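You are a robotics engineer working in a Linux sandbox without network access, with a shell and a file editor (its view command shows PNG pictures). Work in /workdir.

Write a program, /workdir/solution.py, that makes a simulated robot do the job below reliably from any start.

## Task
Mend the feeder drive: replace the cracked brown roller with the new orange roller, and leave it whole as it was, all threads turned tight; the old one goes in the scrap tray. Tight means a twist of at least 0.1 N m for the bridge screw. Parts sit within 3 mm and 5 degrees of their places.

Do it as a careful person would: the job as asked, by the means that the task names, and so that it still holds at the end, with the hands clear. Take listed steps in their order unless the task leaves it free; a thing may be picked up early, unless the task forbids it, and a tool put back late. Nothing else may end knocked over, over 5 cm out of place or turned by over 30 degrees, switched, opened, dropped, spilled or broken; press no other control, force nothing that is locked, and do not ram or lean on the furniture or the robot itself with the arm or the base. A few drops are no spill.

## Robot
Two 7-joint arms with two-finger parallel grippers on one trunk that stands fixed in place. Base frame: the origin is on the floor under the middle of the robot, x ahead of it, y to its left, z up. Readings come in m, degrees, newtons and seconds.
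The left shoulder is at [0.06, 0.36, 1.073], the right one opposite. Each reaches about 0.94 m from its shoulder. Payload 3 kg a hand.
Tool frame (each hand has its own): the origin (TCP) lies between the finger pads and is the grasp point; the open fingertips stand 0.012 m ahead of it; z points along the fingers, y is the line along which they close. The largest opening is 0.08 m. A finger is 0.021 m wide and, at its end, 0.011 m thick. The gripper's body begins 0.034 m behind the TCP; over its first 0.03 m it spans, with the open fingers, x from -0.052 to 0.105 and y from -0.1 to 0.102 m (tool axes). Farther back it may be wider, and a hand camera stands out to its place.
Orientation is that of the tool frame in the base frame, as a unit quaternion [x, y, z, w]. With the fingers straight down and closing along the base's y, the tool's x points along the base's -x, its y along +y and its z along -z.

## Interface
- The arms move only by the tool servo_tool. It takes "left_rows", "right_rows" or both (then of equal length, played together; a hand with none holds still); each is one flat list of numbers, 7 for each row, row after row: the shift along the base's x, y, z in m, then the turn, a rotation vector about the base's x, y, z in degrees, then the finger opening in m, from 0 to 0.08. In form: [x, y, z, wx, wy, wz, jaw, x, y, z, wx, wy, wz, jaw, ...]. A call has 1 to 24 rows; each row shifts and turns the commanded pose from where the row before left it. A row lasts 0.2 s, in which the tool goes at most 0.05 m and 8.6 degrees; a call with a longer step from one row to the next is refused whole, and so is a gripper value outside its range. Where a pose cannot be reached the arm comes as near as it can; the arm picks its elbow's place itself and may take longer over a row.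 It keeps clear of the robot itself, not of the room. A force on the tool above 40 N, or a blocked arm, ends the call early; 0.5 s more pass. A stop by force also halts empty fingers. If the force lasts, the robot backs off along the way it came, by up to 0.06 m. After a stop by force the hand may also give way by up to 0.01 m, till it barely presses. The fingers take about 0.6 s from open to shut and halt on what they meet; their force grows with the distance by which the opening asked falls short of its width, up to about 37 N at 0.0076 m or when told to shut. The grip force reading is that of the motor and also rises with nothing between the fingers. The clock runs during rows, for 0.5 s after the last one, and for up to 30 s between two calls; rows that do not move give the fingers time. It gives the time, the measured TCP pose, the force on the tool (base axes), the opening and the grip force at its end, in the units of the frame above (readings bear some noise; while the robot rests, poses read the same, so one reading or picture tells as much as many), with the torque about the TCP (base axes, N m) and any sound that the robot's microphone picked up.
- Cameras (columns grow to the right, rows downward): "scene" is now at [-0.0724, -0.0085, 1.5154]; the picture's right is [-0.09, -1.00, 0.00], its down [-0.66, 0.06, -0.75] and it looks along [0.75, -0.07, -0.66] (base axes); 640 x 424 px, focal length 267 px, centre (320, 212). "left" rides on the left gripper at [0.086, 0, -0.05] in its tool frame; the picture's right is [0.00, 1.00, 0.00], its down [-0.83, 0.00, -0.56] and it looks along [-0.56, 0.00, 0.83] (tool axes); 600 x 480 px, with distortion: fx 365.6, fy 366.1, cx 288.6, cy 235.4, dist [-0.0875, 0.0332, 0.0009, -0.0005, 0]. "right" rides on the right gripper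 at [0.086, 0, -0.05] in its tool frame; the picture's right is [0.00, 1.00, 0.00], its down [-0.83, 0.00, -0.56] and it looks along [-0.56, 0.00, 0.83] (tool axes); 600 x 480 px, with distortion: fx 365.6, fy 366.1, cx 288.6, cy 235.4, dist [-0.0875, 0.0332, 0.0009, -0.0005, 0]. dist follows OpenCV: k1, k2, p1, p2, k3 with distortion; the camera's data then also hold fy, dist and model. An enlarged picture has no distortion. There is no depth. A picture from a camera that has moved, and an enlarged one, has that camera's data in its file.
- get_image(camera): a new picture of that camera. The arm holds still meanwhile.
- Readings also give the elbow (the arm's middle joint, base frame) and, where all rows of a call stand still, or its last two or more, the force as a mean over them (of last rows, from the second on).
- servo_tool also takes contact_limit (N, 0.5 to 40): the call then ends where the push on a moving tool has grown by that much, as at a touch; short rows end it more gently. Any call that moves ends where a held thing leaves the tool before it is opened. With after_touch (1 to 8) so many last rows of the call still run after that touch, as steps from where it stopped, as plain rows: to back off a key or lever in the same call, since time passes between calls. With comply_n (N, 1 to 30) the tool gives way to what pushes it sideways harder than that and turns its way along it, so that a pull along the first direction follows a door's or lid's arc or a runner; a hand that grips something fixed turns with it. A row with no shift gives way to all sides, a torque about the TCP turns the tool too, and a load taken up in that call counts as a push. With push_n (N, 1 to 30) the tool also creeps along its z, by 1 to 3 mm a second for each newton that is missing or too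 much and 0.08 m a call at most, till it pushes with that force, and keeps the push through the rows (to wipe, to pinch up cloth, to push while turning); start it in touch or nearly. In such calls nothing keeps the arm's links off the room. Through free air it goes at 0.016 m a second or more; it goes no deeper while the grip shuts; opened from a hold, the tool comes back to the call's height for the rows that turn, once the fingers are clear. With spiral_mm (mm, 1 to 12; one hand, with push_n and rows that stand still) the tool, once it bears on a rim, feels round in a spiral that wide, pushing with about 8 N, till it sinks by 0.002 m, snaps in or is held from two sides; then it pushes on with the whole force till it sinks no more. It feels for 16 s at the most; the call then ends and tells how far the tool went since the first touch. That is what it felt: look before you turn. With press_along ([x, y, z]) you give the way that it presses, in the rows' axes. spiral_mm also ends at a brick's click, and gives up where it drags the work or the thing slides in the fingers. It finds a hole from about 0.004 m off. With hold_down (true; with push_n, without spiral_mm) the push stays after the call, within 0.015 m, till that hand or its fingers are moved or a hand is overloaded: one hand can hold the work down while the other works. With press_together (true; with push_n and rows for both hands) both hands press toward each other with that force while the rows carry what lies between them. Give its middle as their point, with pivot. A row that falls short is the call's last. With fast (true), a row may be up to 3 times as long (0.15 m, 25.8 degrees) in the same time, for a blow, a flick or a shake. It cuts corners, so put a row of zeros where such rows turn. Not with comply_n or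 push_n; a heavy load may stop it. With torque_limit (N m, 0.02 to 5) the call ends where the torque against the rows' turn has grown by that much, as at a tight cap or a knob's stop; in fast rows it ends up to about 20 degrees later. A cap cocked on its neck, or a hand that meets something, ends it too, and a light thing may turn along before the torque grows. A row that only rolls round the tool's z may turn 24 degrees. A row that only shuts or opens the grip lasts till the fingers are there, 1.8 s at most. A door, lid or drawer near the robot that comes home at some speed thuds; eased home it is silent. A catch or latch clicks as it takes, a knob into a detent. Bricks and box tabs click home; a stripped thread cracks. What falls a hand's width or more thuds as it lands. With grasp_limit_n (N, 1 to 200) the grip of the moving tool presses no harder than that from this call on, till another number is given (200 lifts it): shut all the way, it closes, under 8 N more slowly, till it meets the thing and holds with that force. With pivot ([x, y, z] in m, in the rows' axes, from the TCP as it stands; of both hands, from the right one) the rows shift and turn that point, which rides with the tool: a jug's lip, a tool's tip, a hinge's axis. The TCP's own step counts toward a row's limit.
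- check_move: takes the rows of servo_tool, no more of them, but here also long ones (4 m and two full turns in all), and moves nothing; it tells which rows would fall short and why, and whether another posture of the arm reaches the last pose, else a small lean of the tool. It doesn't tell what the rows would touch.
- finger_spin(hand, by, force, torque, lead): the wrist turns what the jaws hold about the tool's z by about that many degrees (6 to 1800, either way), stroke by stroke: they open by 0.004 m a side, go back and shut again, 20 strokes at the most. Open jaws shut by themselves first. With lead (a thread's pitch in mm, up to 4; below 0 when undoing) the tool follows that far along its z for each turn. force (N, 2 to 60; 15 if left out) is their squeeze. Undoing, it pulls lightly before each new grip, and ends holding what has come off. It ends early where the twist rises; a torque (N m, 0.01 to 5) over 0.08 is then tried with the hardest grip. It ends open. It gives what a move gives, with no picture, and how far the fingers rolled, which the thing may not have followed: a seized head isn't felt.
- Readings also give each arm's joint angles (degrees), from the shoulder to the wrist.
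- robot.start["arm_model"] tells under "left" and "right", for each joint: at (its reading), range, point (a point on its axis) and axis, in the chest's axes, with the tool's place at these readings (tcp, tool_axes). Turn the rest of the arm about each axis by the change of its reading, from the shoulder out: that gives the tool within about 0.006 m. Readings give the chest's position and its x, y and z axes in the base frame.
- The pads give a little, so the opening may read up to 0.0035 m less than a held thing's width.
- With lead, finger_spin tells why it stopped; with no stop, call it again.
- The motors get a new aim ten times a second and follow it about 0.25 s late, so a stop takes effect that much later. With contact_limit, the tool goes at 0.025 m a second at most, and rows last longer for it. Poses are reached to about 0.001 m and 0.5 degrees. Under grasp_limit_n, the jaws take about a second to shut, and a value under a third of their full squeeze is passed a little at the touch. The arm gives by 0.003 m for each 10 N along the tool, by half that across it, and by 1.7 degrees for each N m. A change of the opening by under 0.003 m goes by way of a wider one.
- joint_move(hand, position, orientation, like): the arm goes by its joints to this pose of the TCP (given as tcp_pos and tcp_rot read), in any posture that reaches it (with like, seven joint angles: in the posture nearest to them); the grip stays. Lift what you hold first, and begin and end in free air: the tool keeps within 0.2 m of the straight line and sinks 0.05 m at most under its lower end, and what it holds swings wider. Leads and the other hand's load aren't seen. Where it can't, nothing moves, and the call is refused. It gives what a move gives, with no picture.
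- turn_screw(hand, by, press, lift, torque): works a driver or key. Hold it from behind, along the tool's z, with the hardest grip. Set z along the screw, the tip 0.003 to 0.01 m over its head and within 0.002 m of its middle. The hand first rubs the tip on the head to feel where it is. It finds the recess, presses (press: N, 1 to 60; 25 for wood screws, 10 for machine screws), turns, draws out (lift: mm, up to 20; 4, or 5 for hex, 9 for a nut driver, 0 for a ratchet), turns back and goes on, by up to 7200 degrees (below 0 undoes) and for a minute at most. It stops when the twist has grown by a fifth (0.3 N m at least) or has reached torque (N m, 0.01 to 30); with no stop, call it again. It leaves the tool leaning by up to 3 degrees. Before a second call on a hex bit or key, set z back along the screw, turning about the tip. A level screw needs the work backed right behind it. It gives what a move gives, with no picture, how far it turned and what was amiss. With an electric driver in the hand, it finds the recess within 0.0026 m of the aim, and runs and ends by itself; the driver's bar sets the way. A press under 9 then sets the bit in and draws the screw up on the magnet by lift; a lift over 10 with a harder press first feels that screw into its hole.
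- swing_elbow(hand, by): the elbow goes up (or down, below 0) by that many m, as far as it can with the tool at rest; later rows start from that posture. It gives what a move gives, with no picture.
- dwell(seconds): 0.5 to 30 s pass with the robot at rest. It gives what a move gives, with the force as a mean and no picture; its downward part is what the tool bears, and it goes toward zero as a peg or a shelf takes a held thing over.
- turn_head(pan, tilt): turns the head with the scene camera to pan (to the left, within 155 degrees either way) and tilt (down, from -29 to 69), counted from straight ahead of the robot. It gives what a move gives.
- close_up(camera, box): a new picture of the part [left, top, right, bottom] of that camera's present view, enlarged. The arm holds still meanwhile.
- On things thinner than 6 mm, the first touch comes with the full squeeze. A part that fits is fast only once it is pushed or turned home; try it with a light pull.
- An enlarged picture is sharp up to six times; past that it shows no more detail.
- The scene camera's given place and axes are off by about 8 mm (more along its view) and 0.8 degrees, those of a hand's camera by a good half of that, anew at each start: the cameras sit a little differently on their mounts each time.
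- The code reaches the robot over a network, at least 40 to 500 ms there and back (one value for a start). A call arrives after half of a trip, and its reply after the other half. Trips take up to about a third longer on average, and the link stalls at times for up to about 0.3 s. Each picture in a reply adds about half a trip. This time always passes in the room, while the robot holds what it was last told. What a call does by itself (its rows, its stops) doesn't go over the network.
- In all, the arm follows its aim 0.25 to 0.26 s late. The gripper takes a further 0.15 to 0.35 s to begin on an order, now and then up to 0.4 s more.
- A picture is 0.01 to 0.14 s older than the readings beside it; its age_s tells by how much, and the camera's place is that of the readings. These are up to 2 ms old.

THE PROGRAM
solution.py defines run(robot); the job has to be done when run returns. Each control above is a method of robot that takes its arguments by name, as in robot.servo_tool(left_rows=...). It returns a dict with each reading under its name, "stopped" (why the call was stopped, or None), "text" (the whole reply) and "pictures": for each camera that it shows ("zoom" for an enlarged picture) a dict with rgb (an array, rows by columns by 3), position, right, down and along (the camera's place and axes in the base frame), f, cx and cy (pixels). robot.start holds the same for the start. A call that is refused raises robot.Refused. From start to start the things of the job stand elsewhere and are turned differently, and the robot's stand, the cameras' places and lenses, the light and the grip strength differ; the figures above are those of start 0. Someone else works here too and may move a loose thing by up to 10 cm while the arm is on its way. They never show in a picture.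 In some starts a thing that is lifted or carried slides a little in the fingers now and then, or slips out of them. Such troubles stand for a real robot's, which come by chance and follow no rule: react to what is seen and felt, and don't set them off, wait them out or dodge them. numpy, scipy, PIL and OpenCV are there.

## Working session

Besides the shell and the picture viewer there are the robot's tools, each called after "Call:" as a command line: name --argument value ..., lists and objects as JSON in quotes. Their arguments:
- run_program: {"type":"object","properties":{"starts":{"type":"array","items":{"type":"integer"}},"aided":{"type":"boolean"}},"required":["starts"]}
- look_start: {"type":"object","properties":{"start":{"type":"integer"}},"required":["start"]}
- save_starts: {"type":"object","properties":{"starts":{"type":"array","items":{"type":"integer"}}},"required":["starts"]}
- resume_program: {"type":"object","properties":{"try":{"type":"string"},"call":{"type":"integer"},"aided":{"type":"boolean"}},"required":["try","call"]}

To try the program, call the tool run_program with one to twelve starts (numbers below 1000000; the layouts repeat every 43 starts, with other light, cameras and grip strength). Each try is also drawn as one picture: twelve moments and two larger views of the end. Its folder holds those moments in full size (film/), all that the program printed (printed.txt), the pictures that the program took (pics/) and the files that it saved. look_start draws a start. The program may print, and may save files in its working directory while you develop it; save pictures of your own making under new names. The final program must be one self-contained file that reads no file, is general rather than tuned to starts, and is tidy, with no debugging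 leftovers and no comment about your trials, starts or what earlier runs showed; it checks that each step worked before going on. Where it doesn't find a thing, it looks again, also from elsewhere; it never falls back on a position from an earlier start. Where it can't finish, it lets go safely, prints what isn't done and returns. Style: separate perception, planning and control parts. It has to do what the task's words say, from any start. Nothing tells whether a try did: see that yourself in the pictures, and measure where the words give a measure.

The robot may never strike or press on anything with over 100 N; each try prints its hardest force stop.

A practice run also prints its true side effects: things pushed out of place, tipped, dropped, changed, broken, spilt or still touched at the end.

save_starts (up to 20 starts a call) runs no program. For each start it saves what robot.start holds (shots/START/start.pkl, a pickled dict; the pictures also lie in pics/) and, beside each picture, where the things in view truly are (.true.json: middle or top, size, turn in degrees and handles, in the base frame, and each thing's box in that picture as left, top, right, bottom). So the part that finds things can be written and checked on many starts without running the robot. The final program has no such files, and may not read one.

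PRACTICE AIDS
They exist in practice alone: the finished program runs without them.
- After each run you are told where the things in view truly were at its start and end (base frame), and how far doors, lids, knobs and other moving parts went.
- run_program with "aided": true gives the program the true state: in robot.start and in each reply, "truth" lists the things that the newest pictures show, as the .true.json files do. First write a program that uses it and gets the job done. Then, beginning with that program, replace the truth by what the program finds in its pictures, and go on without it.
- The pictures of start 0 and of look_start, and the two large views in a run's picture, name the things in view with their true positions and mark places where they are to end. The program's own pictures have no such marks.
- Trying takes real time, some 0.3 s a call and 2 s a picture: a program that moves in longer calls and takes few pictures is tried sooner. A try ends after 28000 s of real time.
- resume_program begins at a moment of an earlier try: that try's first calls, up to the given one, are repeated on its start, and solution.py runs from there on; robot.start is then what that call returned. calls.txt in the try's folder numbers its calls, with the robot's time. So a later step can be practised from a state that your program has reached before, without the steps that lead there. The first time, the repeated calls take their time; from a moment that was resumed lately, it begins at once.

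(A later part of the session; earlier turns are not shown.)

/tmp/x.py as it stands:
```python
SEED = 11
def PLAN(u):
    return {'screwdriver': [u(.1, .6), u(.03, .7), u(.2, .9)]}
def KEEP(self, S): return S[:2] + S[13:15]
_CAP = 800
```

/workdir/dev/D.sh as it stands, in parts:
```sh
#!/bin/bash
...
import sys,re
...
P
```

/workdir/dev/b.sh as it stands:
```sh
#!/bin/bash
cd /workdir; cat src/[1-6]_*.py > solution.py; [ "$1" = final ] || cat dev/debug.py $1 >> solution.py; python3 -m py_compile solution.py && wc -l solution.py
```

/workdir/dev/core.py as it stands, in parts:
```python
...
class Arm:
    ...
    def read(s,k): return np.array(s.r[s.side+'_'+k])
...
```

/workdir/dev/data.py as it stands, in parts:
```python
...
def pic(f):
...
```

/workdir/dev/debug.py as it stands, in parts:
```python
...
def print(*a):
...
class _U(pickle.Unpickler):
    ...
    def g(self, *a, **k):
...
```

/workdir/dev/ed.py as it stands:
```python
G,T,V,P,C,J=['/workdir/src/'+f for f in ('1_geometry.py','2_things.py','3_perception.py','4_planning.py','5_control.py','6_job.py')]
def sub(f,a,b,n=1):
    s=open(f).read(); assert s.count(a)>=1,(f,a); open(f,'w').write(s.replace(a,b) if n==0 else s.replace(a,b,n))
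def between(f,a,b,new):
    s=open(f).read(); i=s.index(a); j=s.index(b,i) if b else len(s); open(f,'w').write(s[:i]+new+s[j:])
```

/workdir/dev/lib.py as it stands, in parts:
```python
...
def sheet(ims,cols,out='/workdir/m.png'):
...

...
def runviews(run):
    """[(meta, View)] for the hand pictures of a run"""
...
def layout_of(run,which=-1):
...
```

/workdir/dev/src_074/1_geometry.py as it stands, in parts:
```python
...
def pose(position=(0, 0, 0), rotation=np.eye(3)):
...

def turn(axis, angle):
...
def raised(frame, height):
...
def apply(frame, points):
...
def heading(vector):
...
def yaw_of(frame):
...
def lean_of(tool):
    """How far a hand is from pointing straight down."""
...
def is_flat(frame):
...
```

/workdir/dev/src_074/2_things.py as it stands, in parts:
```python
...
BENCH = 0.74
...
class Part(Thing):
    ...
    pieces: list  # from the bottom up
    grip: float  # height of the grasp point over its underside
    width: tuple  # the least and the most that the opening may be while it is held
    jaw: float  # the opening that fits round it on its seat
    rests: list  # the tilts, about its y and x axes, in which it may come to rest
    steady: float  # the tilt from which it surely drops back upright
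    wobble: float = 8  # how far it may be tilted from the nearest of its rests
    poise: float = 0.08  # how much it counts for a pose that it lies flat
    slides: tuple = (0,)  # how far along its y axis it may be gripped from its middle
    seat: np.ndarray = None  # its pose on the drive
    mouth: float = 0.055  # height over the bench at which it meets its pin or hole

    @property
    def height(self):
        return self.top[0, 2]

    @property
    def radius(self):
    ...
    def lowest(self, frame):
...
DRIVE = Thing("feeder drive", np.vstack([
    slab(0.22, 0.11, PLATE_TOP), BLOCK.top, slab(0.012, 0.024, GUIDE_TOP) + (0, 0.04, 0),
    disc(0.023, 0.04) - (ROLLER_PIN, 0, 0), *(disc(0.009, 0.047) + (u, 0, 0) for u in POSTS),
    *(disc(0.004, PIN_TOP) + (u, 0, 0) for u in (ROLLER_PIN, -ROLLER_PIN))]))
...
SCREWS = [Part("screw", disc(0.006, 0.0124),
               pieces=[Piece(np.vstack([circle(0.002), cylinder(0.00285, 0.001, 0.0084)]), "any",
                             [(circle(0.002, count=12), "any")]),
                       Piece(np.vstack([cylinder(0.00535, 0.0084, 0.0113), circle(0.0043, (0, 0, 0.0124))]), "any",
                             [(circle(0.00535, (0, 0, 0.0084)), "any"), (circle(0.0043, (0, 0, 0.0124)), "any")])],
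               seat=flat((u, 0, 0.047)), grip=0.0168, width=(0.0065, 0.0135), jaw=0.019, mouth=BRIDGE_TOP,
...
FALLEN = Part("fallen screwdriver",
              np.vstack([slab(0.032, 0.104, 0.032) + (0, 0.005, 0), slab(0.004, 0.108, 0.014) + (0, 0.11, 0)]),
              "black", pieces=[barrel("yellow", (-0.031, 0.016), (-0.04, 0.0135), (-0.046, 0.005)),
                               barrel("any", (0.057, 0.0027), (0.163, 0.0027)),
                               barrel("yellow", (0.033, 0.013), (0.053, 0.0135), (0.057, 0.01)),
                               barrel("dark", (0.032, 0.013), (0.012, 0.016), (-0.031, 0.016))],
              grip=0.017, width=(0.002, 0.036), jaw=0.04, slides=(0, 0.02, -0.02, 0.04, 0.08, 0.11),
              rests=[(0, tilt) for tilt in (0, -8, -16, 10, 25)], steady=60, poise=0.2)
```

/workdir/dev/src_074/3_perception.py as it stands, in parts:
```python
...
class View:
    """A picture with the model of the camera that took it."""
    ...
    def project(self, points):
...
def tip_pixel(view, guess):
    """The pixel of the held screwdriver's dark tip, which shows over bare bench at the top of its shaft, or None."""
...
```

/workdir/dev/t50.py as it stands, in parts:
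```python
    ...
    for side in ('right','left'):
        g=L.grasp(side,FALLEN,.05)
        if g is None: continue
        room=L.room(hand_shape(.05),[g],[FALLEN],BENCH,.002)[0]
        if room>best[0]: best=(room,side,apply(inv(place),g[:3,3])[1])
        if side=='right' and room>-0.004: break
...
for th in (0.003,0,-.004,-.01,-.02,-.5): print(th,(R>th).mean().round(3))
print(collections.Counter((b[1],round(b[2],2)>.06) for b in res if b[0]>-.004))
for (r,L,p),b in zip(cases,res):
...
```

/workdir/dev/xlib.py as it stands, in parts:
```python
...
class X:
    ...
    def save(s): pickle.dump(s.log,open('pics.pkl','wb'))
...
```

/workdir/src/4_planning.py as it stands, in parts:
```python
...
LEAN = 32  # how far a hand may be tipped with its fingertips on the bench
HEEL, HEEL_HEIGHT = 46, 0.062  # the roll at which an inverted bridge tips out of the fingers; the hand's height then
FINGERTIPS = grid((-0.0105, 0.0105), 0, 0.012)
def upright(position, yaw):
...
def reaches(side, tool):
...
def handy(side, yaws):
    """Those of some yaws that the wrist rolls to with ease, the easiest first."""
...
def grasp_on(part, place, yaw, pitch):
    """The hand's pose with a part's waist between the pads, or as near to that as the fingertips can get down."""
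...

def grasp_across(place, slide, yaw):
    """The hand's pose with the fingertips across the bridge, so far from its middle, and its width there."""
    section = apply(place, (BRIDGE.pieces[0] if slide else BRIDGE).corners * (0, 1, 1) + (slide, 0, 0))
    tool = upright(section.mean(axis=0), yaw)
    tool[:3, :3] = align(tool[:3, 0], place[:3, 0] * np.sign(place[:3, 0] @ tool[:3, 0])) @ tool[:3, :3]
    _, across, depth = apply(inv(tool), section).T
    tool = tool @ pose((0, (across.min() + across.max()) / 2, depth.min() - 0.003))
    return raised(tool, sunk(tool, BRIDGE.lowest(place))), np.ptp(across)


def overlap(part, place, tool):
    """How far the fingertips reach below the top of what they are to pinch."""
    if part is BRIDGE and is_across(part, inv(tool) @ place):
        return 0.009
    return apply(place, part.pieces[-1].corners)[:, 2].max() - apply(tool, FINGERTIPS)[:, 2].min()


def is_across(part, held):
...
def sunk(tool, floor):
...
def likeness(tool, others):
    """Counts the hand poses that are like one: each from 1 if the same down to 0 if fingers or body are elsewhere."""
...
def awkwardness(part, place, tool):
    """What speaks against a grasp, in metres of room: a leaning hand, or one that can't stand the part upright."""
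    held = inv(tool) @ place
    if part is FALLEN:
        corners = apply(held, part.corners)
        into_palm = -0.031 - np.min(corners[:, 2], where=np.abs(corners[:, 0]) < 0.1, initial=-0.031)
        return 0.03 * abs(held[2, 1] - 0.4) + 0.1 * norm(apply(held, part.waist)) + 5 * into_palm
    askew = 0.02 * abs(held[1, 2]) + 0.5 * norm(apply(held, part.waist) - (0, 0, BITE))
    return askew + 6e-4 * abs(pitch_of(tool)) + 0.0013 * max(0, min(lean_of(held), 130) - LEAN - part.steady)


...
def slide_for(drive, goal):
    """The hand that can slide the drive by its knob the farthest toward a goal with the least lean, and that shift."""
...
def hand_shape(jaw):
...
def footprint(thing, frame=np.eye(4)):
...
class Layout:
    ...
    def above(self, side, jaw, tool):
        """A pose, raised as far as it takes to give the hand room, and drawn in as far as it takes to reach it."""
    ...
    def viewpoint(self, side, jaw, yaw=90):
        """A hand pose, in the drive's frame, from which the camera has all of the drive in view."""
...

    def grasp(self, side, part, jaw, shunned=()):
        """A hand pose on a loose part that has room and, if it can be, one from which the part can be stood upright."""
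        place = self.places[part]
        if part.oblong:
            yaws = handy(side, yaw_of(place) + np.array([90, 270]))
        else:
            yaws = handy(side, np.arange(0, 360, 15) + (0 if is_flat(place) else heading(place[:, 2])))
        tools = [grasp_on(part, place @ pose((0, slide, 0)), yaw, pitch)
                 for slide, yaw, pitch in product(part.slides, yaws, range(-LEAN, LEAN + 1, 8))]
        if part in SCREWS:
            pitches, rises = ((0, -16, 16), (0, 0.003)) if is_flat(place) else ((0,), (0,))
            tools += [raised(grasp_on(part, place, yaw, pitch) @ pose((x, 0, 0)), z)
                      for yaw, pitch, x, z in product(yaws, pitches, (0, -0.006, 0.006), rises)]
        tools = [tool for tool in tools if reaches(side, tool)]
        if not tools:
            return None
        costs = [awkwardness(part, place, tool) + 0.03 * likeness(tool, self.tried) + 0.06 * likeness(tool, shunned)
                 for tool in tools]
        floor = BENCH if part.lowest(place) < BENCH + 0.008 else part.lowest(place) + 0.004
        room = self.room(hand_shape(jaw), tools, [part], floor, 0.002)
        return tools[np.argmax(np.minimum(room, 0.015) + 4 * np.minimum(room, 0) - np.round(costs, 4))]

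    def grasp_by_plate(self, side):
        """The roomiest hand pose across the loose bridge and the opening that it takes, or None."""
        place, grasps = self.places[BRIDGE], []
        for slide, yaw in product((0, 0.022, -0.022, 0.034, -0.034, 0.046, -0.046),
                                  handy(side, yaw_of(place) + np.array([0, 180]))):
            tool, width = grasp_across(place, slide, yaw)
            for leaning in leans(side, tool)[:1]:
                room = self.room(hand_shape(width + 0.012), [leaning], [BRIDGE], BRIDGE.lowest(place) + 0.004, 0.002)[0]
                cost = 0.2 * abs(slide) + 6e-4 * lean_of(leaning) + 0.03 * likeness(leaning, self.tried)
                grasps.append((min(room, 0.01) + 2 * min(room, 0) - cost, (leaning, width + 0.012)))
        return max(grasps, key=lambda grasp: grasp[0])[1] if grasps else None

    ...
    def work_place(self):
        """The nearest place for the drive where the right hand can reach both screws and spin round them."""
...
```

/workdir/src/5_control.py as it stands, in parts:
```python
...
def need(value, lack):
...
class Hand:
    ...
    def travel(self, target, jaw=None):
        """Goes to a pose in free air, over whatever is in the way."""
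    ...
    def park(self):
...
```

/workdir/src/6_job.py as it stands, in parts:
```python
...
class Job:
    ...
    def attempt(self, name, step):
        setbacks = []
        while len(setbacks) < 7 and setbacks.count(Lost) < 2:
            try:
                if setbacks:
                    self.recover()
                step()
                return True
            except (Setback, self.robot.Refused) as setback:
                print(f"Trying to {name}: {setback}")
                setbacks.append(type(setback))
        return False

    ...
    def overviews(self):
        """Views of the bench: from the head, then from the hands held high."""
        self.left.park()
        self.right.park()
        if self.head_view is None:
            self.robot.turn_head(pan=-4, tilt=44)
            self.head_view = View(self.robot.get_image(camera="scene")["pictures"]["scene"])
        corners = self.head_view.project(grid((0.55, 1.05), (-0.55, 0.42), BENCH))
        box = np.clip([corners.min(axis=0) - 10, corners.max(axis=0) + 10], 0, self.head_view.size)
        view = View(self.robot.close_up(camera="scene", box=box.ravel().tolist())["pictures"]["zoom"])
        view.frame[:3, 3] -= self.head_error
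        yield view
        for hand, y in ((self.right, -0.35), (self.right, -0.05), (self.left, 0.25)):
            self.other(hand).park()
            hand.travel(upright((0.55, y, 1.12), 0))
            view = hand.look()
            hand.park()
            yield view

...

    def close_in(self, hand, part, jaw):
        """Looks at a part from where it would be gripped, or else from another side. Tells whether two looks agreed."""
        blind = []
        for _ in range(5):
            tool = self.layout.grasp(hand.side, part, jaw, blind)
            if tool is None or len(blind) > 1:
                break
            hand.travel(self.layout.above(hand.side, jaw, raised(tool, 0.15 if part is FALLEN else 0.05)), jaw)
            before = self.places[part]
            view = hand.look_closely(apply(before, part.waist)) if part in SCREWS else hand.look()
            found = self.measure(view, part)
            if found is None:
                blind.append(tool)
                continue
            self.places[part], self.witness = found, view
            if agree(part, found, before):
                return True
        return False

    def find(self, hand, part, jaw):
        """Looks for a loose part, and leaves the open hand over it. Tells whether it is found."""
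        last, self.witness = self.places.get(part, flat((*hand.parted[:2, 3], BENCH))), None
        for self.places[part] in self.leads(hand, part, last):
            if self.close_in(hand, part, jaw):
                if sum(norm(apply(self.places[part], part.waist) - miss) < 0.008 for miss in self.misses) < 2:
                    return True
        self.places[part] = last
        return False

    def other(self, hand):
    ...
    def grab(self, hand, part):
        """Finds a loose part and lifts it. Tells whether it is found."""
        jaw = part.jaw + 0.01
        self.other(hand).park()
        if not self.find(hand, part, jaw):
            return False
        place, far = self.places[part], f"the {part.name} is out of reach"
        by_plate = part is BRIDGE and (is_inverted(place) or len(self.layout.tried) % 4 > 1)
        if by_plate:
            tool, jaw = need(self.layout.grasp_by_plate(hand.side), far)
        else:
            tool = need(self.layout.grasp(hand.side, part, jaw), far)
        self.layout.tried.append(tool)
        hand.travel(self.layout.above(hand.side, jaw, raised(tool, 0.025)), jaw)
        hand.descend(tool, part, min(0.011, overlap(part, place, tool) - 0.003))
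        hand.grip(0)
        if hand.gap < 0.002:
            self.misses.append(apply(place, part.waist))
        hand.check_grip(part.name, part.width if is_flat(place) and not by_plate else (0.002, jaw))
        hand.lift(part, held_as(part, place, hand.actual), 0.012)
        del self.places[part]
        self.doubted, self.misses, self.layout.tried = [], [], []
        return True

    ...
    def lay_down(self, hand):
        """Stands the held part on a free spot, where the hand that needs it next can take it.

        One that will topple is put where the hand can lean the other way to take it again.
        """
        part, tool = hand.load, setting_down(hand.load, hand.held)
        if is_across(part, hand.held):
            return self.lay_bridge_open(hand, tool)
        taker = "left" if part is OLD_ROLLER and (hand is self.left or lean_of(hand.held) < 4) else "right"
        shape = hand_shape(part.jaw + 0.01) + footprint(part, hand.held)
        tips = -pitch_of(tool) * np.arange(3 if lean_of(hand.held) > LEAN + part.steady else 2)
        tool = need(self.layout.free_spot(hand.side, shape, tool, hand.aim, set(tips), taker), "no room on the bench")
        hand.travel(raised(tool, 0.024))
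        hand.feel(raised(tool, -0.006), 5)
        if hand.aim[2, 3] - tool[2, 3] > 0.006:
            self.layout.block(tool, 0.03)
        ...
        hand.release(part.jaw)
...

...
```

```bash
cd /workdir; dev/D.sh 074_start32 294 372 | cut -c1-140; grep -n "NO_BENCH\|^LOW\|TALL" src/3_perception.py | head -5
```

```text
294 r retrieve_driver.holster_driver.move [ 781.2 -404.1  997.6] y-53/62.3 F [0.1, 0.0, -0.7] g 0.0328 j49,40,-55
295 r retrieve_driver.holster_driver.feel [ 781.1 -403.1  974.2] y-53/62.3 F [0.1, 0.7, 1.0] g 0.0328 j48,43,-55 row 8: touch
296 r retrieve_driver.holster_driver.feel [ 780.9 -404.1  999. ] y-53/62.3 F [0.8, -0.4, -1.1] g 0.0328 j49,40,-55
297 r retrieve_driver.holster_driver.move [ 778.6 -403.   997. ] y-53/62.3 F [0.4, 0.5, -2.1] g 0.0328 j49,40,-56
298 r retrieve_driver.holster_driver.feel [ 779.5 -403.   974.3] y-53/62.3 F [0.3, 0.5, 0.5] g 0.0328 j49,43,-55 row 8: touch
299 r retrieve_driver.holster_driver.feel [ 778.3 -402.4  998.4] y-53/62.3 F [0.1, 0.2, -0.3] g 0.0328 j49,40,-56
300 r retrieve_driver.holster_driver.move [ 777.3 -402.2  999.4] y-53/62.4 F [0.1, 0.4, -0.4] g 0.0328 j50,40,-56
301 r retrieve_driver.holster_driver.feel [ 777.2 -401.7  928.7] y-53/62.4 F [1.0, 0.1, -0.2] g 0.0328 j48,48,-54
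302 r retrieve_driver.holster_driver.grip [ 777.2 -401.6  928.7] y-53/62.6 F [0.0, -1.0, 0.4] g 0.0601 j48,49,-55
303 r retrieve_driver.holster_driver.move [ 745.9 -361.   956.3] y-53/62.5 F [0.7, -0.5, 0.1] g 0.0601 j64,51,-66
304 r sight_driver.retrieve_driver.move [ 744.7 -359.8 1016.7] y-53/62.6 F [-0.4, -1.0, -0.2] g 0.0601 j69,48,-72
305 r sight_driver.retrieve_driver.move [ 779.2 -404.  1059.6] y-53/0.3 F [-0.2, -0.7, 0.7] g 0.0601 j17,36,-29
306 r take_driver.sight_driver.travel [ 778.9 -402.9  983.3] y15/0.1 F [-0.9, -0.1, -0.3] g 0.0601 j9,36,-17
307 get_image right ready_driver.take_driver.sight_driver
        TRUE [775, -402, 846] -91.0/85
308 r ready_driver.take_driver.move [ 775.  -394.8  968.1] y15/0.1 F [1.0, -0.2, 0.4] g 0.0601 j10,36,-17
309 r ready_driver.take_driver.feel [ 775.6 -395.2  922.7] y15/0.1 F [0.1, -0.5, 0.5] g 0.0601 j10,40,-16
310 r ready_driver.take_driver.grip [ 775.4 -395.1  922.7] y15/0.1 F [-0.2, 0.1, 0.0] g 0.0336 j10,40,-16
311 r ready_driver.take_driver.feel [ 774.3 -394.6 1032.8] y15/0.2 F [0.6, -0.1, -0.7] g 0.0332 j9,33,-16
312 r ready_driver.measure_tip.travel [ 675.9 -380.7  949.3] y45/0.2 F [-0.6, 0.2, -0.6] g 0.0332 j9,20,-12
313 r ready_driver.measure_tip.feel [ 674.2 -379.7  918.2] y45/0.2 F [0.0, -0.6, 0.0] g 0.0332 j8,23,-11 row 18: touch
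314 r ready_driver.measure_tip.move [ 675.4 -381.2  933.1] y45/0.2 F [0.0, 0.9, -0.8] g 0.0332 j8,21,-11
315 close_up right tighten.ready_driver.measure_tip
        TRUE [679, -386, 857] -62.0/85
316 r ready_driver.measure_tip.move [ 675.1 -379.3  947.5] y45/0.2 F [-0.9, 0.7, -0.4] g 0.0332 j9,20,-11
317 r tighten.sight_drive.travel [ 690.  -115.5  993.9] y22/3.1 F [0.2, 0.4, -0.6] g 0.0332 j24,26,-4
318 r tighten.sight_drive.travel [ 690.  -115.6  993.9] y22/3.1 F [-0.7, 0.3, 0.2] g 0.0332 j24,26,-4
319 get_image right tighten_screws.tighten.sight_drive
        TRUE [689, -118, 917] -99.0/87;
320 r tighten_screws.tighten.move [ 687.9 -116.5  984.2] y130/3.4 F [0.1, -0.3, -1.4] g 0.0332 j14,28,9
321 r tighten_screws.tighten.move [ 688.2 -117.   977.9] y130/3.3 F [0.8, 0.4, -1.0] g 0.0332 j14,29,9
322 r tighten_screws.tighten.move [ 688.8 -116.5  977.3] y130/3.6 F [0.0, -0.7, -1.3] g 0.0332 j14,29,9
323 r tighten_screws.tighten [ 688.6 -115.4  971.4] y130/3.2 F [0.5, 0.1, 9.9] g 0.0332 j14,30,9
        TRUE [693, -116, 895] 3.0/87;
324 r tighten_screws.tighten [ 688.3 -115.3  971.4] y104/3.3 F [-0.2, 0.0, 0.7] g 0.0332 j16,29,6 row 5: the torque grew by the amount asked
        TRUE [692, -118, 895] -25.0/87;
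325 r tighten_screws.tighten [ 689.1 -115.5  970.2] y98/3.4 F [-1.6, -0.7, 10.0] g 0.0332 j17,30,5
        TRUE [692, -118, 895] -34.0/87;
326 r tighten_screws.tighten [ 689.  -116.   970.2] y92/3.4 F [-0.1, -0.3, 9.7] g 0.0332 j17,29,5
        TRUE [692, -118, 895] -37.0/87;
327 r tighten_screws.tighten [ 688.9 -115.9  970.2] y86/3.2 F [0.3, 0.0, 8.9] g 0.0331 j18,29,4
        TRUE [691, -118, 895] -43.0/87;
328 r tighten_screws.tighten [ 689.6 -115.3  970. ] y88/3.4 F [-1.0, 0.9, 10.6] g 0.0331 j17,30,4
        TRUE [692, -118, 895] -43.0/87;
329 r tighten_screws.tighten.feel [ 689.  -115.1  979.8] y89/3.5 F [0.5, 0.3, -0.9] g 0.0331 j17,29,4
===== 329 put the screwdriver back
330 r return_driver.measure_tip.travel [ 778.9 -125.6  943.3] y89/0.5 F [-0.1, -0.2, -0.7] g 0.0331 j16,46,4
331 r return_driver.measure_tip.feel [ 779.5 -127.   916.9] y89/0.5 F [-0.9, -0.4, 1.5] g 0.0331 j16,47,4 row 15: touch
332 r return_driver.measure_tip.move [ 778.3 -124.9  932.8] y89/0.5 F [-0.3, 0.2, -2.1] g 0.0331 j16,46,4
333 close_up right return_driver.measure_tip
        TRUE [785, -128, 856] -20.0/84;
334 r return_driver.measure_tip.move [ 778.5 -127.2  948.8] y89/0.3 F [0.5, 0.2, -1.1] g 0.0331 j16,45,4
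335 r return_driver.travel [ 767.3 -362.1 1029.3] y15/18.4 F [0.5, 0.4, -2.0] g 0.0331 j-2,35,-4
336 get_image right return_driver
        TRUE [762, -346, 955] 110.0/98
      holder [ 774.9 -394.1] [[772.6, -373.0], [779.2, -400.5]] [0.13 1.3 ]
337 r return_driver.holster_driver.move [ 779.2 -400.5 1028.8] y15/17.9 F [-0.6, -0.1, -1.0] g 0.0331 j-5,39,-4
338 r return_driver.holster_driver.feel [ 780.1 -400.2  935.3] y15/17.9 F [-0.3, -0.4, -1.3] g 0.0331 j-5,43,-3
339 r return_driver.holster_driver.feel [ 779.2 -401.3  924.1] y15/17.9 F [0.1, -0.3, -0.5] g 0.0331 j-5,44,-3
340 r return_driver.holster_driver.grip [ 779.3 -401.4  924.2] y15/17.9 F [-0.6, -0.2, -0.5] g 0.0602 j-5,44,-3
341 r return_driver.holster_driver.move [ 783.3 -418.   979.2] y15/17.9 F [1.4, 0.1, 0.2] g 0.0602 j-6,42,-4
342 r return_driver.sight_driver.travel [ 778.9 -401.1  982.2] y15/0.4 F [0.3, -1.0, 0.3] g 0.0602 j4,36,-9
343 get_image right return_driver.sight_driver
        TRUE [765, -371, 818] 80.0/71
344 r return_driver.sight_driver.travel [ 734.  -428.   983.8] y15/0.2 F [0.1, -0.2, 0.4] g 0.0602 j3,28,-10
345 get_image right return_driver.sight_driver
      holder [ 732.7 -428.2] [] []
346 r find.leads.travel [ 748.  -398.9  935.1] y0/0.2 F [0.5, 0.6, -0.7] g 0.08 j6,33,-11
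347 get_image right grab.find.leads
      locate fallen screwdriver None
      locate fallen screwdriver None
348 r find.close_in.travel [ 761.7 -312.3  906.6] y122/0.2 F [0.0, -0.2, -0.5] g 0.0498 j-4,38,9
349 get_image right grab.find.close_in
      locate fallen screwdriver None
350 r find.close_in.travel [ 760.1 -307.4  905.6] y122/32.0 F [-0.1, -1.0, 0.6] g 0.0498 j16,34,-8
351 get_image right grab.find.close_in
      locate fallen screwdriver None
352 r find.close_in.travel [ 746.8 -316.3  940.4] y-25/0.7 F [0.8, -1.1, 0.5] g 0.0498 j16,33,-15
353 r find.close_in.travel [ 745.1 -317.8  943.9] y-58/8.2 F [-0.3, -0.2, -0.3] g 0.0498 j17,36,-19
354 get_image right grab.find.close_in
      locate fallen screwdriver None
355 r find.close_in.travel [ 744.3 -316.9  940.6] y122/7.9 F [0.6, -0.1, 0.1] g 0.0498 j-6,34,10
356 r find.close_in.travel [ 744.8 -317.7  939.1] y122/7.9 F [0.1, -0.4, 0.2] g 0.0498 j-6,34,10
357 get_image right grab.find.close_in
      locate fallen screwdriver None
358 r find.leads.travel [ 777.6 -431.8  935.7] y90/0.3 F [-0.7, -0.5, -0.1] g 0.0798 j-6,38,1
359 get_image right grab.find.leads
      locate fallen screwdriver None
      locate fallen screwdriver None
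360 r find.close_in.travel [ 779.3 -418.2  976. ] y-30/15.7 F [-0.1, -1.2, -0.9] g 0.0502 j1,50,-14
361 get_image right grab.find.close_in
      locate fallen screwdriver None
362 r find.close_in.travel [ 779.6 -417.8  940.7] y150/15.9 F [-0.2, 0.1, -0.6] g 0.0502 j-14,52,13
363 r find.close_in.travel [ 779.1 -417.   977.7] y150/16.0 F [-0.6, 0.2, 0.0] g 0.0502 j-14,51,13
364 get_image right grab.find.close_in
      locate fallen screwdriver None
365 r find.close_in.travel [ 774.8 -408.8  940.6] y-19/22.4 F [-0.3, -1.2, 0.4] g 0.0502 j-2,52,-11
366 r find.close_in.travel [ 774.1 -408.6  976.9] y-54/24.0 F [0.2, 0.6, 0.1] g 0.0502 j-1,51,-15
367 get_image right grab.find.close_in
      locate fallen screwdriver None
368 r find.close_in.travel [ 773.1 -407.6  939. ] y119/23.6 F [-0.7, 0.0, -0.1] g 0.0502 j-15,52,11
369 r find.close_in.travel [ 774.  -406.4  975.1] y126/24.1 F [-0.6, 0.0, 1.2] g 0.0502 j-16,50,12
370 get_image right grab.find.close_in
      locate fallen screwdriver None
371 r find.leads.travel [ 763.4 -380.5  941.6] y-32/4.1 F [-0.3, 0.0, -0.7] g 0.0803 j12,38,-18
372 r find.leads.travel [ 760.8 -374.9  935.2] y-60/0.2 F [-0.5, -0.3, -0.3] g 0.0803 j18,37,-24
!!! TIME CAP
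577:CELL, NO_BENCH, LOW, TALL = 0.005, 0.001, 0.025, 0.27
602:    return np.select([tall > 0, standing > 0, ~bare], [TALL, LOW, NO_BENCH], 0)
```

```bash
cd /workdir; sed -n '/^def find_cap/,/^def fit_pads/p' src/3_perception.py; python3 - <<'E'
exec(open('/workdir/dev/lib.py').read())
ims=[]
for m,v in runviews('074_start32'):
    if m['n'] in (315,333):
        guess=apply(m['aim'],m['held'][:3,3]); px=tip_pixel(v,guess); g=v.project(guess)
        im=Image.fromarray(v.image.astype(np.uint8)); d=ImageDraw.Draw(im); d.ellipse([*(g-4),*(g+4)],outline=(255,0,0))
        if px is not None: d.ellipse([*(px-4),*(px+4)],outline=(0,255,255))
        print(m['n'],m['held'][:3,3],px,g); ims.append(im)
sheet(ims,2)
E
```

```text
def find_cap(view, near):
    """Where the standing screwdriver is, by the middle of its yellow cap, or None."""
    guess = spot(view, DRIVER, around(near, 0.04))
    if guess is None:
        return None
    cap, camera = apply(guess, (0, 0, CAP_MIDDLE)), view.frame[:3, 3]
    _, labels, stats, middles = cv2.connectedComponentsWithStats(np.uint8(view.features["yellow"]))
    column, row = np.int32(np.clip(view.project(cap), 0, view.size - 1))
    label = labels[row, column]
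    across = np.sqrt(stats[label, cv2.CC_STAT_AREA]) * apply(inv(view.frame), cap)[2] / view.focal[0]
    ray = view.ray(middles[label] + 0.5)
    return flat(camera + ray * (cap[2] - camera[2]) / ray[2] - (0, 0, CAP_MIDDLE)) if 0.018 < across < 0.04 else None


def tip_pixel(view, guess):
    """The pixel of the held screwdriver's dark tip, which shows over bare bench at the top of its shaft, or None."""
    millimetre = 0.001 * view.focal[0] / apply(inv(view.frame), guess)[2]
    light = view.features["light"]
    blurred, apart = cv2.blur(light, (int(3 * millimetre),) * 2), int(6 * millimetre)
    beside = np.min([np.roll(blurred, shift, axis) for shift, axis in ((apart, 1), (-apart, 1), (apart, 0))], axis=0)
    darker = (beside - blurred)[apart:-apart, apart:-apart]
    row, column = np.unravel_index(darker.argmax(), darker.shape)
    threshold = blurred[row + apart, column + apart] + darker.max() / 2
    tip = light[row:row + 2 * apart, column:column + 2 * apart] < threshold
    top = np.argmax(tip.sum(axis=1) > 2.5 * millimetre)
    columns = np.nonzero(tip[top + int(1.5 * millimetre):top + int(4 * millimetre)])[1]
    if darker.max() < 0.3 or not columns.size:
        return None
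    return np.array([column + columns.mean() + 0.5, row + top - 0.2 * millimetre])


def fit_pads(view, tool, gap):
315 [0.     0.     0.1782] [247.1198 248.9969] [299.8088 243.6157]
333 [-0.0011 -0.0105  0.1769] [ 64.3237 227.9989] [301.1357 244.1108]
```

View /workdir/m.png

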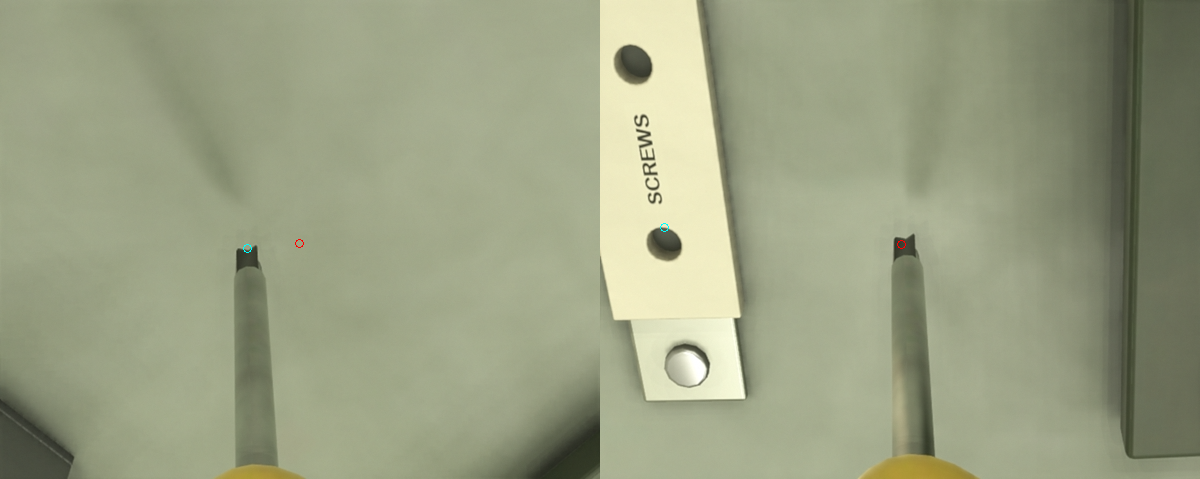

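```bash
cd /workdir; cat > dev/t52.py <<'E'
exec(open('/workdir/dev/lib.py').read())
import os
out=[]
for d in sorted(glob.glob('/workdir/runs/0[5-9]*')):
    r=os.path.basename(d)
    if not os.path.exists(d+'/meta.pkl'): continue
    meta=pickle.load(open(d+'/meta.pkl','rb'))
    if not any(m['who'].endswith('measure_tip') for m in meta.values()): continue
    files=[f for f in sorted(glob.glob(f'{d}/pics/*.png')) if '/000_' not in f and ('_right' in f or '_left' in f or ('_zoom' in f and __import__('json').load(open(f[:-4]+'.json'))['position'][2]<1.35))]
    for (n,m),f in zip(sorted(meta.items()),files):
        if not m['who'].endswith('measure_tip') or '_zoom' not in f: continue
        aim=pose((m['aim'][:3,3]),m['measured'][:3,:3]); out.append((r,n,f,aim,m['mount'],m['held']))
pickle.dump(out,open('/tmp/tips.pkl','wb')); print(len(out))
E
python3 dev/t52.py; cat > dev/t53.py <<'E'
exec(open('/workdir/dev/lib.py').read())
R=[]
for r,n,f,aim,mount,held in pickle.load(open('/tmp/tips.pkl','rb')):
    v=View(data.pic(f),aim@mount); guess=apply(aim,held[:3,3]); px=tip_pixel(v,guess)
    if px is None: print(r,n,None); continue
    ray=aim[:3,:3].T@v.ray(px); c=mount[:3,3]; t=c+ray*(held[2,3]-c[2])/ray[2]
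    R.append((*t*1e3,*(t-held[:3,3])[:2]*1e3,*px))
    if norm(t[:2])>.012: print(r,n,t*1e3,held[:3,3]*1e3)
R=np.array(R); print(len(R)); print(np.percentile(R[:,:5],[0,2,50,98,100],axis=0))
if os.path.exists('/tmp/tipR.npy'):
    O=np.load('/tmp/tipR.npy'); print('changed',(norm(O[:,:3]-R[:,:3],axis=1)>.3).sum() if O.shape==R.shape else 'shape')
else: np.save('/tmp/tipR.npy',R)
E
sed -i '1a import os' dev/t53.py; python3 dev/t53.py
```

```text
76
067_start22 395 [ 39.8607   1.4162 180.    ] [  0.   0. 180.]
067_start22 418 [ 40.5306   0.9753 173.    ] [ 41.1393   1.4196 173.    ]
067_start22 441 [ 40.7207   0.9159 173.3   ] [ 40.475    0.9745 173.3   ]
067_start22 457 [ 43.0192   1.4251 172.8   ] [ 40.8128   0.9173 172.8   ]
067_start22 473 [ 44.5674   1.272  172.1   ] [ 43.141    1.4254 172.1   ]
067_start25 439 [ 11.0298   4.8066 183.5   ] [  8.0547   4.9347 183.5   ]
071_start28 376 [ 18.7962   9.0162 180.    ] [  0.   0. 180.]
071_start28 392 [ 14.4715   6.9068 203.1   ] [ 12.0041  10.1568 203.1   ]
071_start28 415 [ 17.6863   5.5245 202.3   ] [ 14.6989   6.8775 202.3   ]
071_start28 438 [ 21.8656   4.3056 200.9   ] [ 18.0677   5.4809 200.9   ]
071_start28 453 [ 26.3504   3.821  201.8   ] [ 21.6341   4.3294 201.8   ]
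072_start28 578 [-11.6188   6.3583 178.8   ] [  0.    0.  178.8]
072_start28 595 [-11.409    5.7583 178.7   ] [-11.6188   6.3583 178.7   ]
072_start28 619 [-13.9911   0.2551 181.6   ] [-11.409    5.7583 181.6   ]
072_start28 691 [-12.3692   3.4574 184.6   ] [ -8.9745  -0.518  184.6   ]
074_start30 328 [ 12.5869  -4.6598 179.5   ] [  9.1551  -6.1292 179.5   ]
074_start32 184 [-31.3703  44.014  179.    ] [  0.   0. 179.]
074_start32 333 [  2.3241 -57.4257 176.9   ] [ -1.0978 -10.5446 176.9   ]
76
[[-31.3703 -57.4257 172.1    -31.3703 -46.8811]
 [-13.1802  -9.3224 172.9    -10.0893  -9.3224]
 [  5.0745   0.9393 179.3      1.8654   0.2646]
 [ 41.8699   7.9615 202.05    14.0024   7.6873]
 [ 44.5674  44.014  203.1     39.8607  44.014 ]]
```

```bash
cd /workdir; cat > /tmp/ed2.py <<'E'
exec(open('/workdir/dev/ed.py').read())
sub(V,'''    row, column = np.unravel_index(darker.argmax(), darker.shape)
    threshold = blurred[row + apart, column + apart] + darker.max() / 2
''','''    down, across = (np.indices(darker.shape).T + apart - view.project(guess)[::-1]).T / millimetre
    row, column = np.unravel_index(np.argmax(darker / (1 + (down / 40) ** 2 + (across / 20) ** 4)), darker.shape)
    threshold = blurred[row + apart, column + apart] + darker[row, column] / 2
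''')
sub(V,'if darker.max() < 0.3 or not columns.size:','if darker[row, column] < 0.3 or not columns.size:')

# grasps on the fallen screwdriver
sub(T,'''    slides: tuple = (0,)  # how far along its y axis it may be gripped from its middle
''','')
sub(T,''' jaw=0.04, slides=(0, 0.02, -0.02, 0.04, 0.08, 0.11),
              rests''',''' jaw=0.04,
              rests''')
sub(T,'''steady=60, poise=0.2)
''','''steady=60, poise=0.2)
ON_HANDLE, ON_SHAFT = (0, 0.02, -0.02, 0.04), (0.08, 0.11, 0.14)  # where it may be gripped, along its y axis
''')
sub(P,'''def grasp_across(place, slide, yaw):''','''def grasps_on(side, part, place):
    """Hand poses on a loose part, with the opening that they take."""
    if part.oblong:
        yaws = handy(side, yaw_of(place) + np.array([90, 270]))
    else:
        yaws = handy(side, np.arange(0, 360, 15) + (0 if is_flat(place) else heading(place[:, 2])))
    tools = [grasp_on(part, place, yaw, pitch) for yaw, pitch in product(yaws, PITCHES)]
    if part in SCREWS:
        pitches, rises = ((0, -16, 16), (0, 0.003)) if is_flat(place) else ((0,), (0,))
        tools += [raised(grasp_on(part, place, yaw, pitch) @ pose((x, 0, 0)), z)
                  for yaw, pitch, x, z in product(yaws, pitches, (0, -0.006, 0.006), rises)]
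    yield tools, part.jaw + 0.01


def grasps_on_driver(side, part, place):
    """The same for the fallen screwdriver, which may be taken askew: the closing fingers swing it round."""
    for slides, skew, jaw in ((ON_HANDLE, 0, 0.05), (ON_HANDLE, 20, 0.06),
                              (ON_SHAFT, 0, 0.026), (ON_SHAFT, 20, 0.033), (ON_SHAFT, 40, 0.046)):
        yaws = handy(side, yaw_of(place) + np.unique([90 - skew, 90 + skew, 270 - skew, 270 + skew]))
        tools = [grasp_on(part, place @ pose((0, slide, 0)), yaw, pitch) @ pose(rotation=turn("x", roll))
                 for slide, yaw, pitch, roll in product(slides, yaws, PITCHES, (0, 13, -13))]
        yield [raised(tool, sunk(tool, part.lowest(place) + abs(tool[2, 1]) * (jaw / 2 + 0.008))) for tool in tools], jaw


def grasp_across(place, slide, yaw):''')
sub(P,'''HEEL, HEEL_HEIGHT''','''PITCHES = range(-LEAN, LEAN + 1, 8)
HEEL, HEEL_HEIGHT''')
sub(P,'''        return 0.009
''','''        return 0.009
    if part is FALLEN and (inv(place) @ tool)[1, 3] > max(ON_HANDLE) + 0.02:
        return 0.007
''')
sub(P,'''        return 0.03 * abs(held[2, 1] - 0.4) + 0.1 * norm(apply(held, part.waist)) + 5 * into_palm
''','''        askew = 0.025 * abs(held[1, 1]) + 0.04 * abs(held[1, 2]) + 0.1 * norm(apply(held, part.waist))
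        return 0.02 * np.tanh((askew + 0.03 * abs(held[2, 1] - 0.4)) / 0.02) + 5 * into_palm
''')
between(P,'    def grasp(self, side, part, jaw, shunned=()):','    def grasp_by_plate','''    def grasp(self, side, part, shunned=()):
        """A hand pose on a loose part and the opening that it takes, or None.

        It has room and, if it can be, lets the part be stood upright.
        """
        place, grasps = self.places[part], []
        floor = BENCH if part.lowest(place) < BENCH + 0.008 else part.lowest(place) + 0.004
        for tools, jaw in (grasps_on_driver if part is FALLEN else grasps_on)(side, part, place):
            tools = [tool for tool in tools if reaches(side, tool)]
            if tools:
                costs = [awkwardness(part, place, tool) + 0.03 * likeness(tool, self.tried) +
                         0.06 * likeness(tool, shunned) for tool in tools]
                room = self.room(hand_shape(jaw), tools, [part], floor, 0.002)
                scores = np.minimum(room, 0.015) + 4 * np.minimum(room, 0) - np.round(costs, 4)
                grasps.append((scores.max(), (tools[scores.argmax()], jaw)))
        return max(grasps, key=lambda grasp: grasp[0])[1] if grasps else None

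''')
between(J,'    def close_in(self, hand, part, jaw):','            before = self.places[part]','''    def close_in(self, hand, part):
        """Looks at a part from where it would be gripped, or else from another side. Tells whether two looks agreed."""
        blind = []
        for _ in range(5):
            grasp = self.layout.grasp(hand.side, part, blind)
            if grasp is None or len(blind) > 1:
                break
            tool, jaw = grasp
            over = raised(tool, 0.05)
            if part is FALLEN:
                over = pose(apply(self.places[part], (0, 0.025, 0)) + (0, 0, 0.167), tool[:3, :3])
            hand.travel(self.layout.above(hand.side, jaw, over), jaw)
''')
sub(J,'def find(self, hand, part, jaw):','def find(self, hand, part):')
sub(J,'self.close_in(hand, part, jaw)','self.close_in(hand, part)')
sub(J,'''        jaw = part.jaw + 0.01
        self.other(hand).park()
        if not self.find(hand, part, jaw):
            return False
        place, far = self.places[part], f"the {part.name} is out of reach"
''','''        self.other(hand).park()
        if not self.find(hand, part):
            return False
        place = self.places[part]
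''')
sub(J,'''        if by_plate:
            tool, jaw = need(self.layout.grasp_by_plate(hand.side), far)
        else:
            tool = need(self.layout.grasp(hand.side, part, jaw), far)
''','''        grasp = self.layout.grasp_by_plate(hand.side) if by_plate else self.layout.grasp(hand.side, part)
        tool, jaw = need(grasp, f"the {part.name} is out of reach")
''')
sub(J,'''        shape = hand_shape(part.jaw + 0.01) + footprint(part, hand.held)
''','''        shape = hand_shape(part.jaw + 0.01) + footprint(part, hand.held)
        shape += [(*apply(hand.held, part.waist), 0.075)] * (part is FALLEN)
''')
sub(J,'while len(setbacks) < 7 and','while len(setbacks) < 10 and')
E
python3 /tmp/ed2.py; python3 dev/t53.py; sed -i 's/g=L.grasp(side,FALLEN,.05)/g=L.grasp(side,FALLEN)/; s/        room=L.room(hand_shape(.05),\[g\]/        g,jaw=g; h=inv(g)@place; room=L.room(hand_shape(jaw),[g]/; s/best=(room,side,apply(inv(place),g\[:3,3\])\[1\])/best=(room,side,apply(inv(place),g[:3,3])[1],round(abs(h[1,1]),1),round(abs(h[1,2]),1))/; s/round(b\[2\],2)>.06)/bool(b[2]>.06),float(b[3]),float(b[4]))/' dev/t50.py; python3 dev/t50.py
```

```text
067_start22 395 [ 39.8607   1.4162 180.    ] [  0.   0. 180.]
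067_start22 418 [ 40.5306   0.9753 173.    ] [ 41.1393   1.4196 173.    ]
067_start22 441 [ 40.7207   0.9159 173.3   ] [ 40.475    0.9745 173.3   ]
067_start22 457 [ 43.0192   1.4251 172.8   ] [ 40.8128   0.9173 172.8   ]
067_start22 473 [ 44.5674   1.272  172.1   ] [ 43.141    1.4254 172.1   ]
067_start25 439 [ 11.0298   4.8066 183.5   ] [  8.0547   4.9347 183.5   ]
071_start28 376 [ 18.7962   9.0124 180.    ] [  0.   0. 180.]
071_start28 392 [ 14.4715   6.9068 203.1   ] [ 12.0041  10.1568 203.1   ]
071_start28 415 [ 17.6863   5.5245 202.3   ] [ 14.6989   6.8775 202.3   ]
071_start28 438 [ 21.8656   4.3056 200.9   ] [ 18.0677   5.4809 200.9   ]
071_start28 453 [ 26.3504   3.821  201.8   ] [ 21.6341   4.3294 201.8   ]
072_start28 578 [-11.6188   6.3583 178.8   ] [  0.    0.  178.8]
072_start28 595 [-11.409    5.7583 178.7   ] [-11.6188   6.3583 178.7   ]
072_start28 619 [-13.9911   0.2551 181.6   ] [-11.409    5.7583 181.6   ]
072_start28 691 [-12.3692   3.4574 184.6   ] [ -8.9745  -0.518  184.6   ]
074_start30 328 [ 12.5869  -4.6598 179.5   ] [  9.1551  -6.1292 179.5   ]
074_start32 184 [-12.5393   7.5622 179.    ] [  0.   0. 179.]
76
[[-13.9911 -10.5446 172.1    -12.5393 -10.5446]
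 [-12.4543  -8.9243 172.9    -10.0893  -7.8588]
 [  5.0745   0.9393 179.3      1.7278   0.3066]
 [ 41.8699   7.2345 202.05    14.0024   6.9603]
 [ 44.5674   9.0124 203.1     39.8607   9.0124]]
changed 2
126 time 0.5779970449114603
0.003 0.952
0 0.976
-0.004 0.984
-0.01 0.984
-0.02 0.992
-0.5 0.992
Counter({('right', False, 0.0, 0.0): 63, ('right', False, 0.4, 0.2): 12, ('right', True, 0.0, 0.0): 9, ('right', False, 0.3, 0.0): 7, ('right', False, 0.1, 0.2): 6, ('right', True, 0.3, 0.0): 6, ('right', True, 0.6, 0.0): 5, ('right', True, 0.7, 0.2): 5, ('right', True, 0.0, 0.2): 3, ('right', False, 0.0, 0.2): 3, ('right', True, 0.2, 0.2): 2, ('right', False, 0.2, 0.2): 1, ('right', True, 0.1, 0.2): 1, ('right', True, 0.4, 0.2): 1})
072_start26 [ 1.0572 -0.2015] 169 [ 0.8345 -0.2526] (-1, None)
072_start26 [ 0.964  -0.1257] 207 [ 0.8345 -0.2526] (np.float64(-0.019639320225002106), 'right', np.float64(0.08344447521751586), np.float64(0.1), np.float64(0.2))
```

```bash
cd /workdir; awk 'length>120 {print FILENAME": "FNR}' src/*.py; sed -i 's/S\[13:15\]/S[13:16]/' /tmp/x.py; cat dev/e2.py /tmp/x.py > /tmp/e.py; dev/b.sh /tmp/e.py; python3 -m pyflakes solution.py 2>/dev/null | head
```

```text
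src/4_planning.py: 103
2300 solution.py
```

```bash
cd /workdir; python3 - <<'E'
exec(open('/workdir/dev/ed.py').read())
sub(P,'''        yield [raised(tool, sunk(tool, part.lowest(place) + abs(tool[2, 1]) * (jaw / 2 + 0.008))) for tool in tools], jaw
''','''        floor, spread = part.lowest(place), jaw / 2 + 0.008
        yield [raised(tool, sunk(tool, floor + spread * abs(tool[2, 1]))) for tool in tools], jaw
''')
E
dev/b.sh /tmp/e.py; python3 - <<'E'
exec(open('/workdir/dev/lib.py').read())
for r in ['074_start26','074_start21','074_start33','074_start29']:
    L=layout_of(r,3); d=L.places[DRIVE]; g=L.work_place(); s,sh=slide_for(d,g); print(r,d[:2,3],g[:2,3],s,sh,slide_for(d,d)[0],slide_for(g,d))
    v=L.viewpoint(s,.03); print(v[:3,3],lean_of(v))
E
```

```text
2301 solution.py
074_start26 [0.7678 0.0876] [ 0.6978 -0.0624] left [-0.07 -0.15  0.  ] left ('left', array([0.07, 0.15, 0.  ]))
[-0.    -0.042  0.145] 0.0
074_start21 [ 0.7584 -0.0863] [ 0.7384 -0.0863] right [-0.02  0.    0.  ] right ('right', array([ 0.02, -0.  ,  0.  ]))
[ 0.    -0.042  0.145] 0.0
074_start33 [0.7106 0.0107] [ 0.6706 -0.0393] right [-0.04 -0.05  0.  ] right ('right', array([0.04, 0.05, 0.  ]))
[ 0.    -0.042  0.145] 0.0
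074_start29 [ 0.6701 -0.0523] [ 0.6701 -0.0523] right [0. 0. 0.] right ('right', array([-0., -0.,  0.]))
[ 0.    -0.042  0.145] 0.0
```

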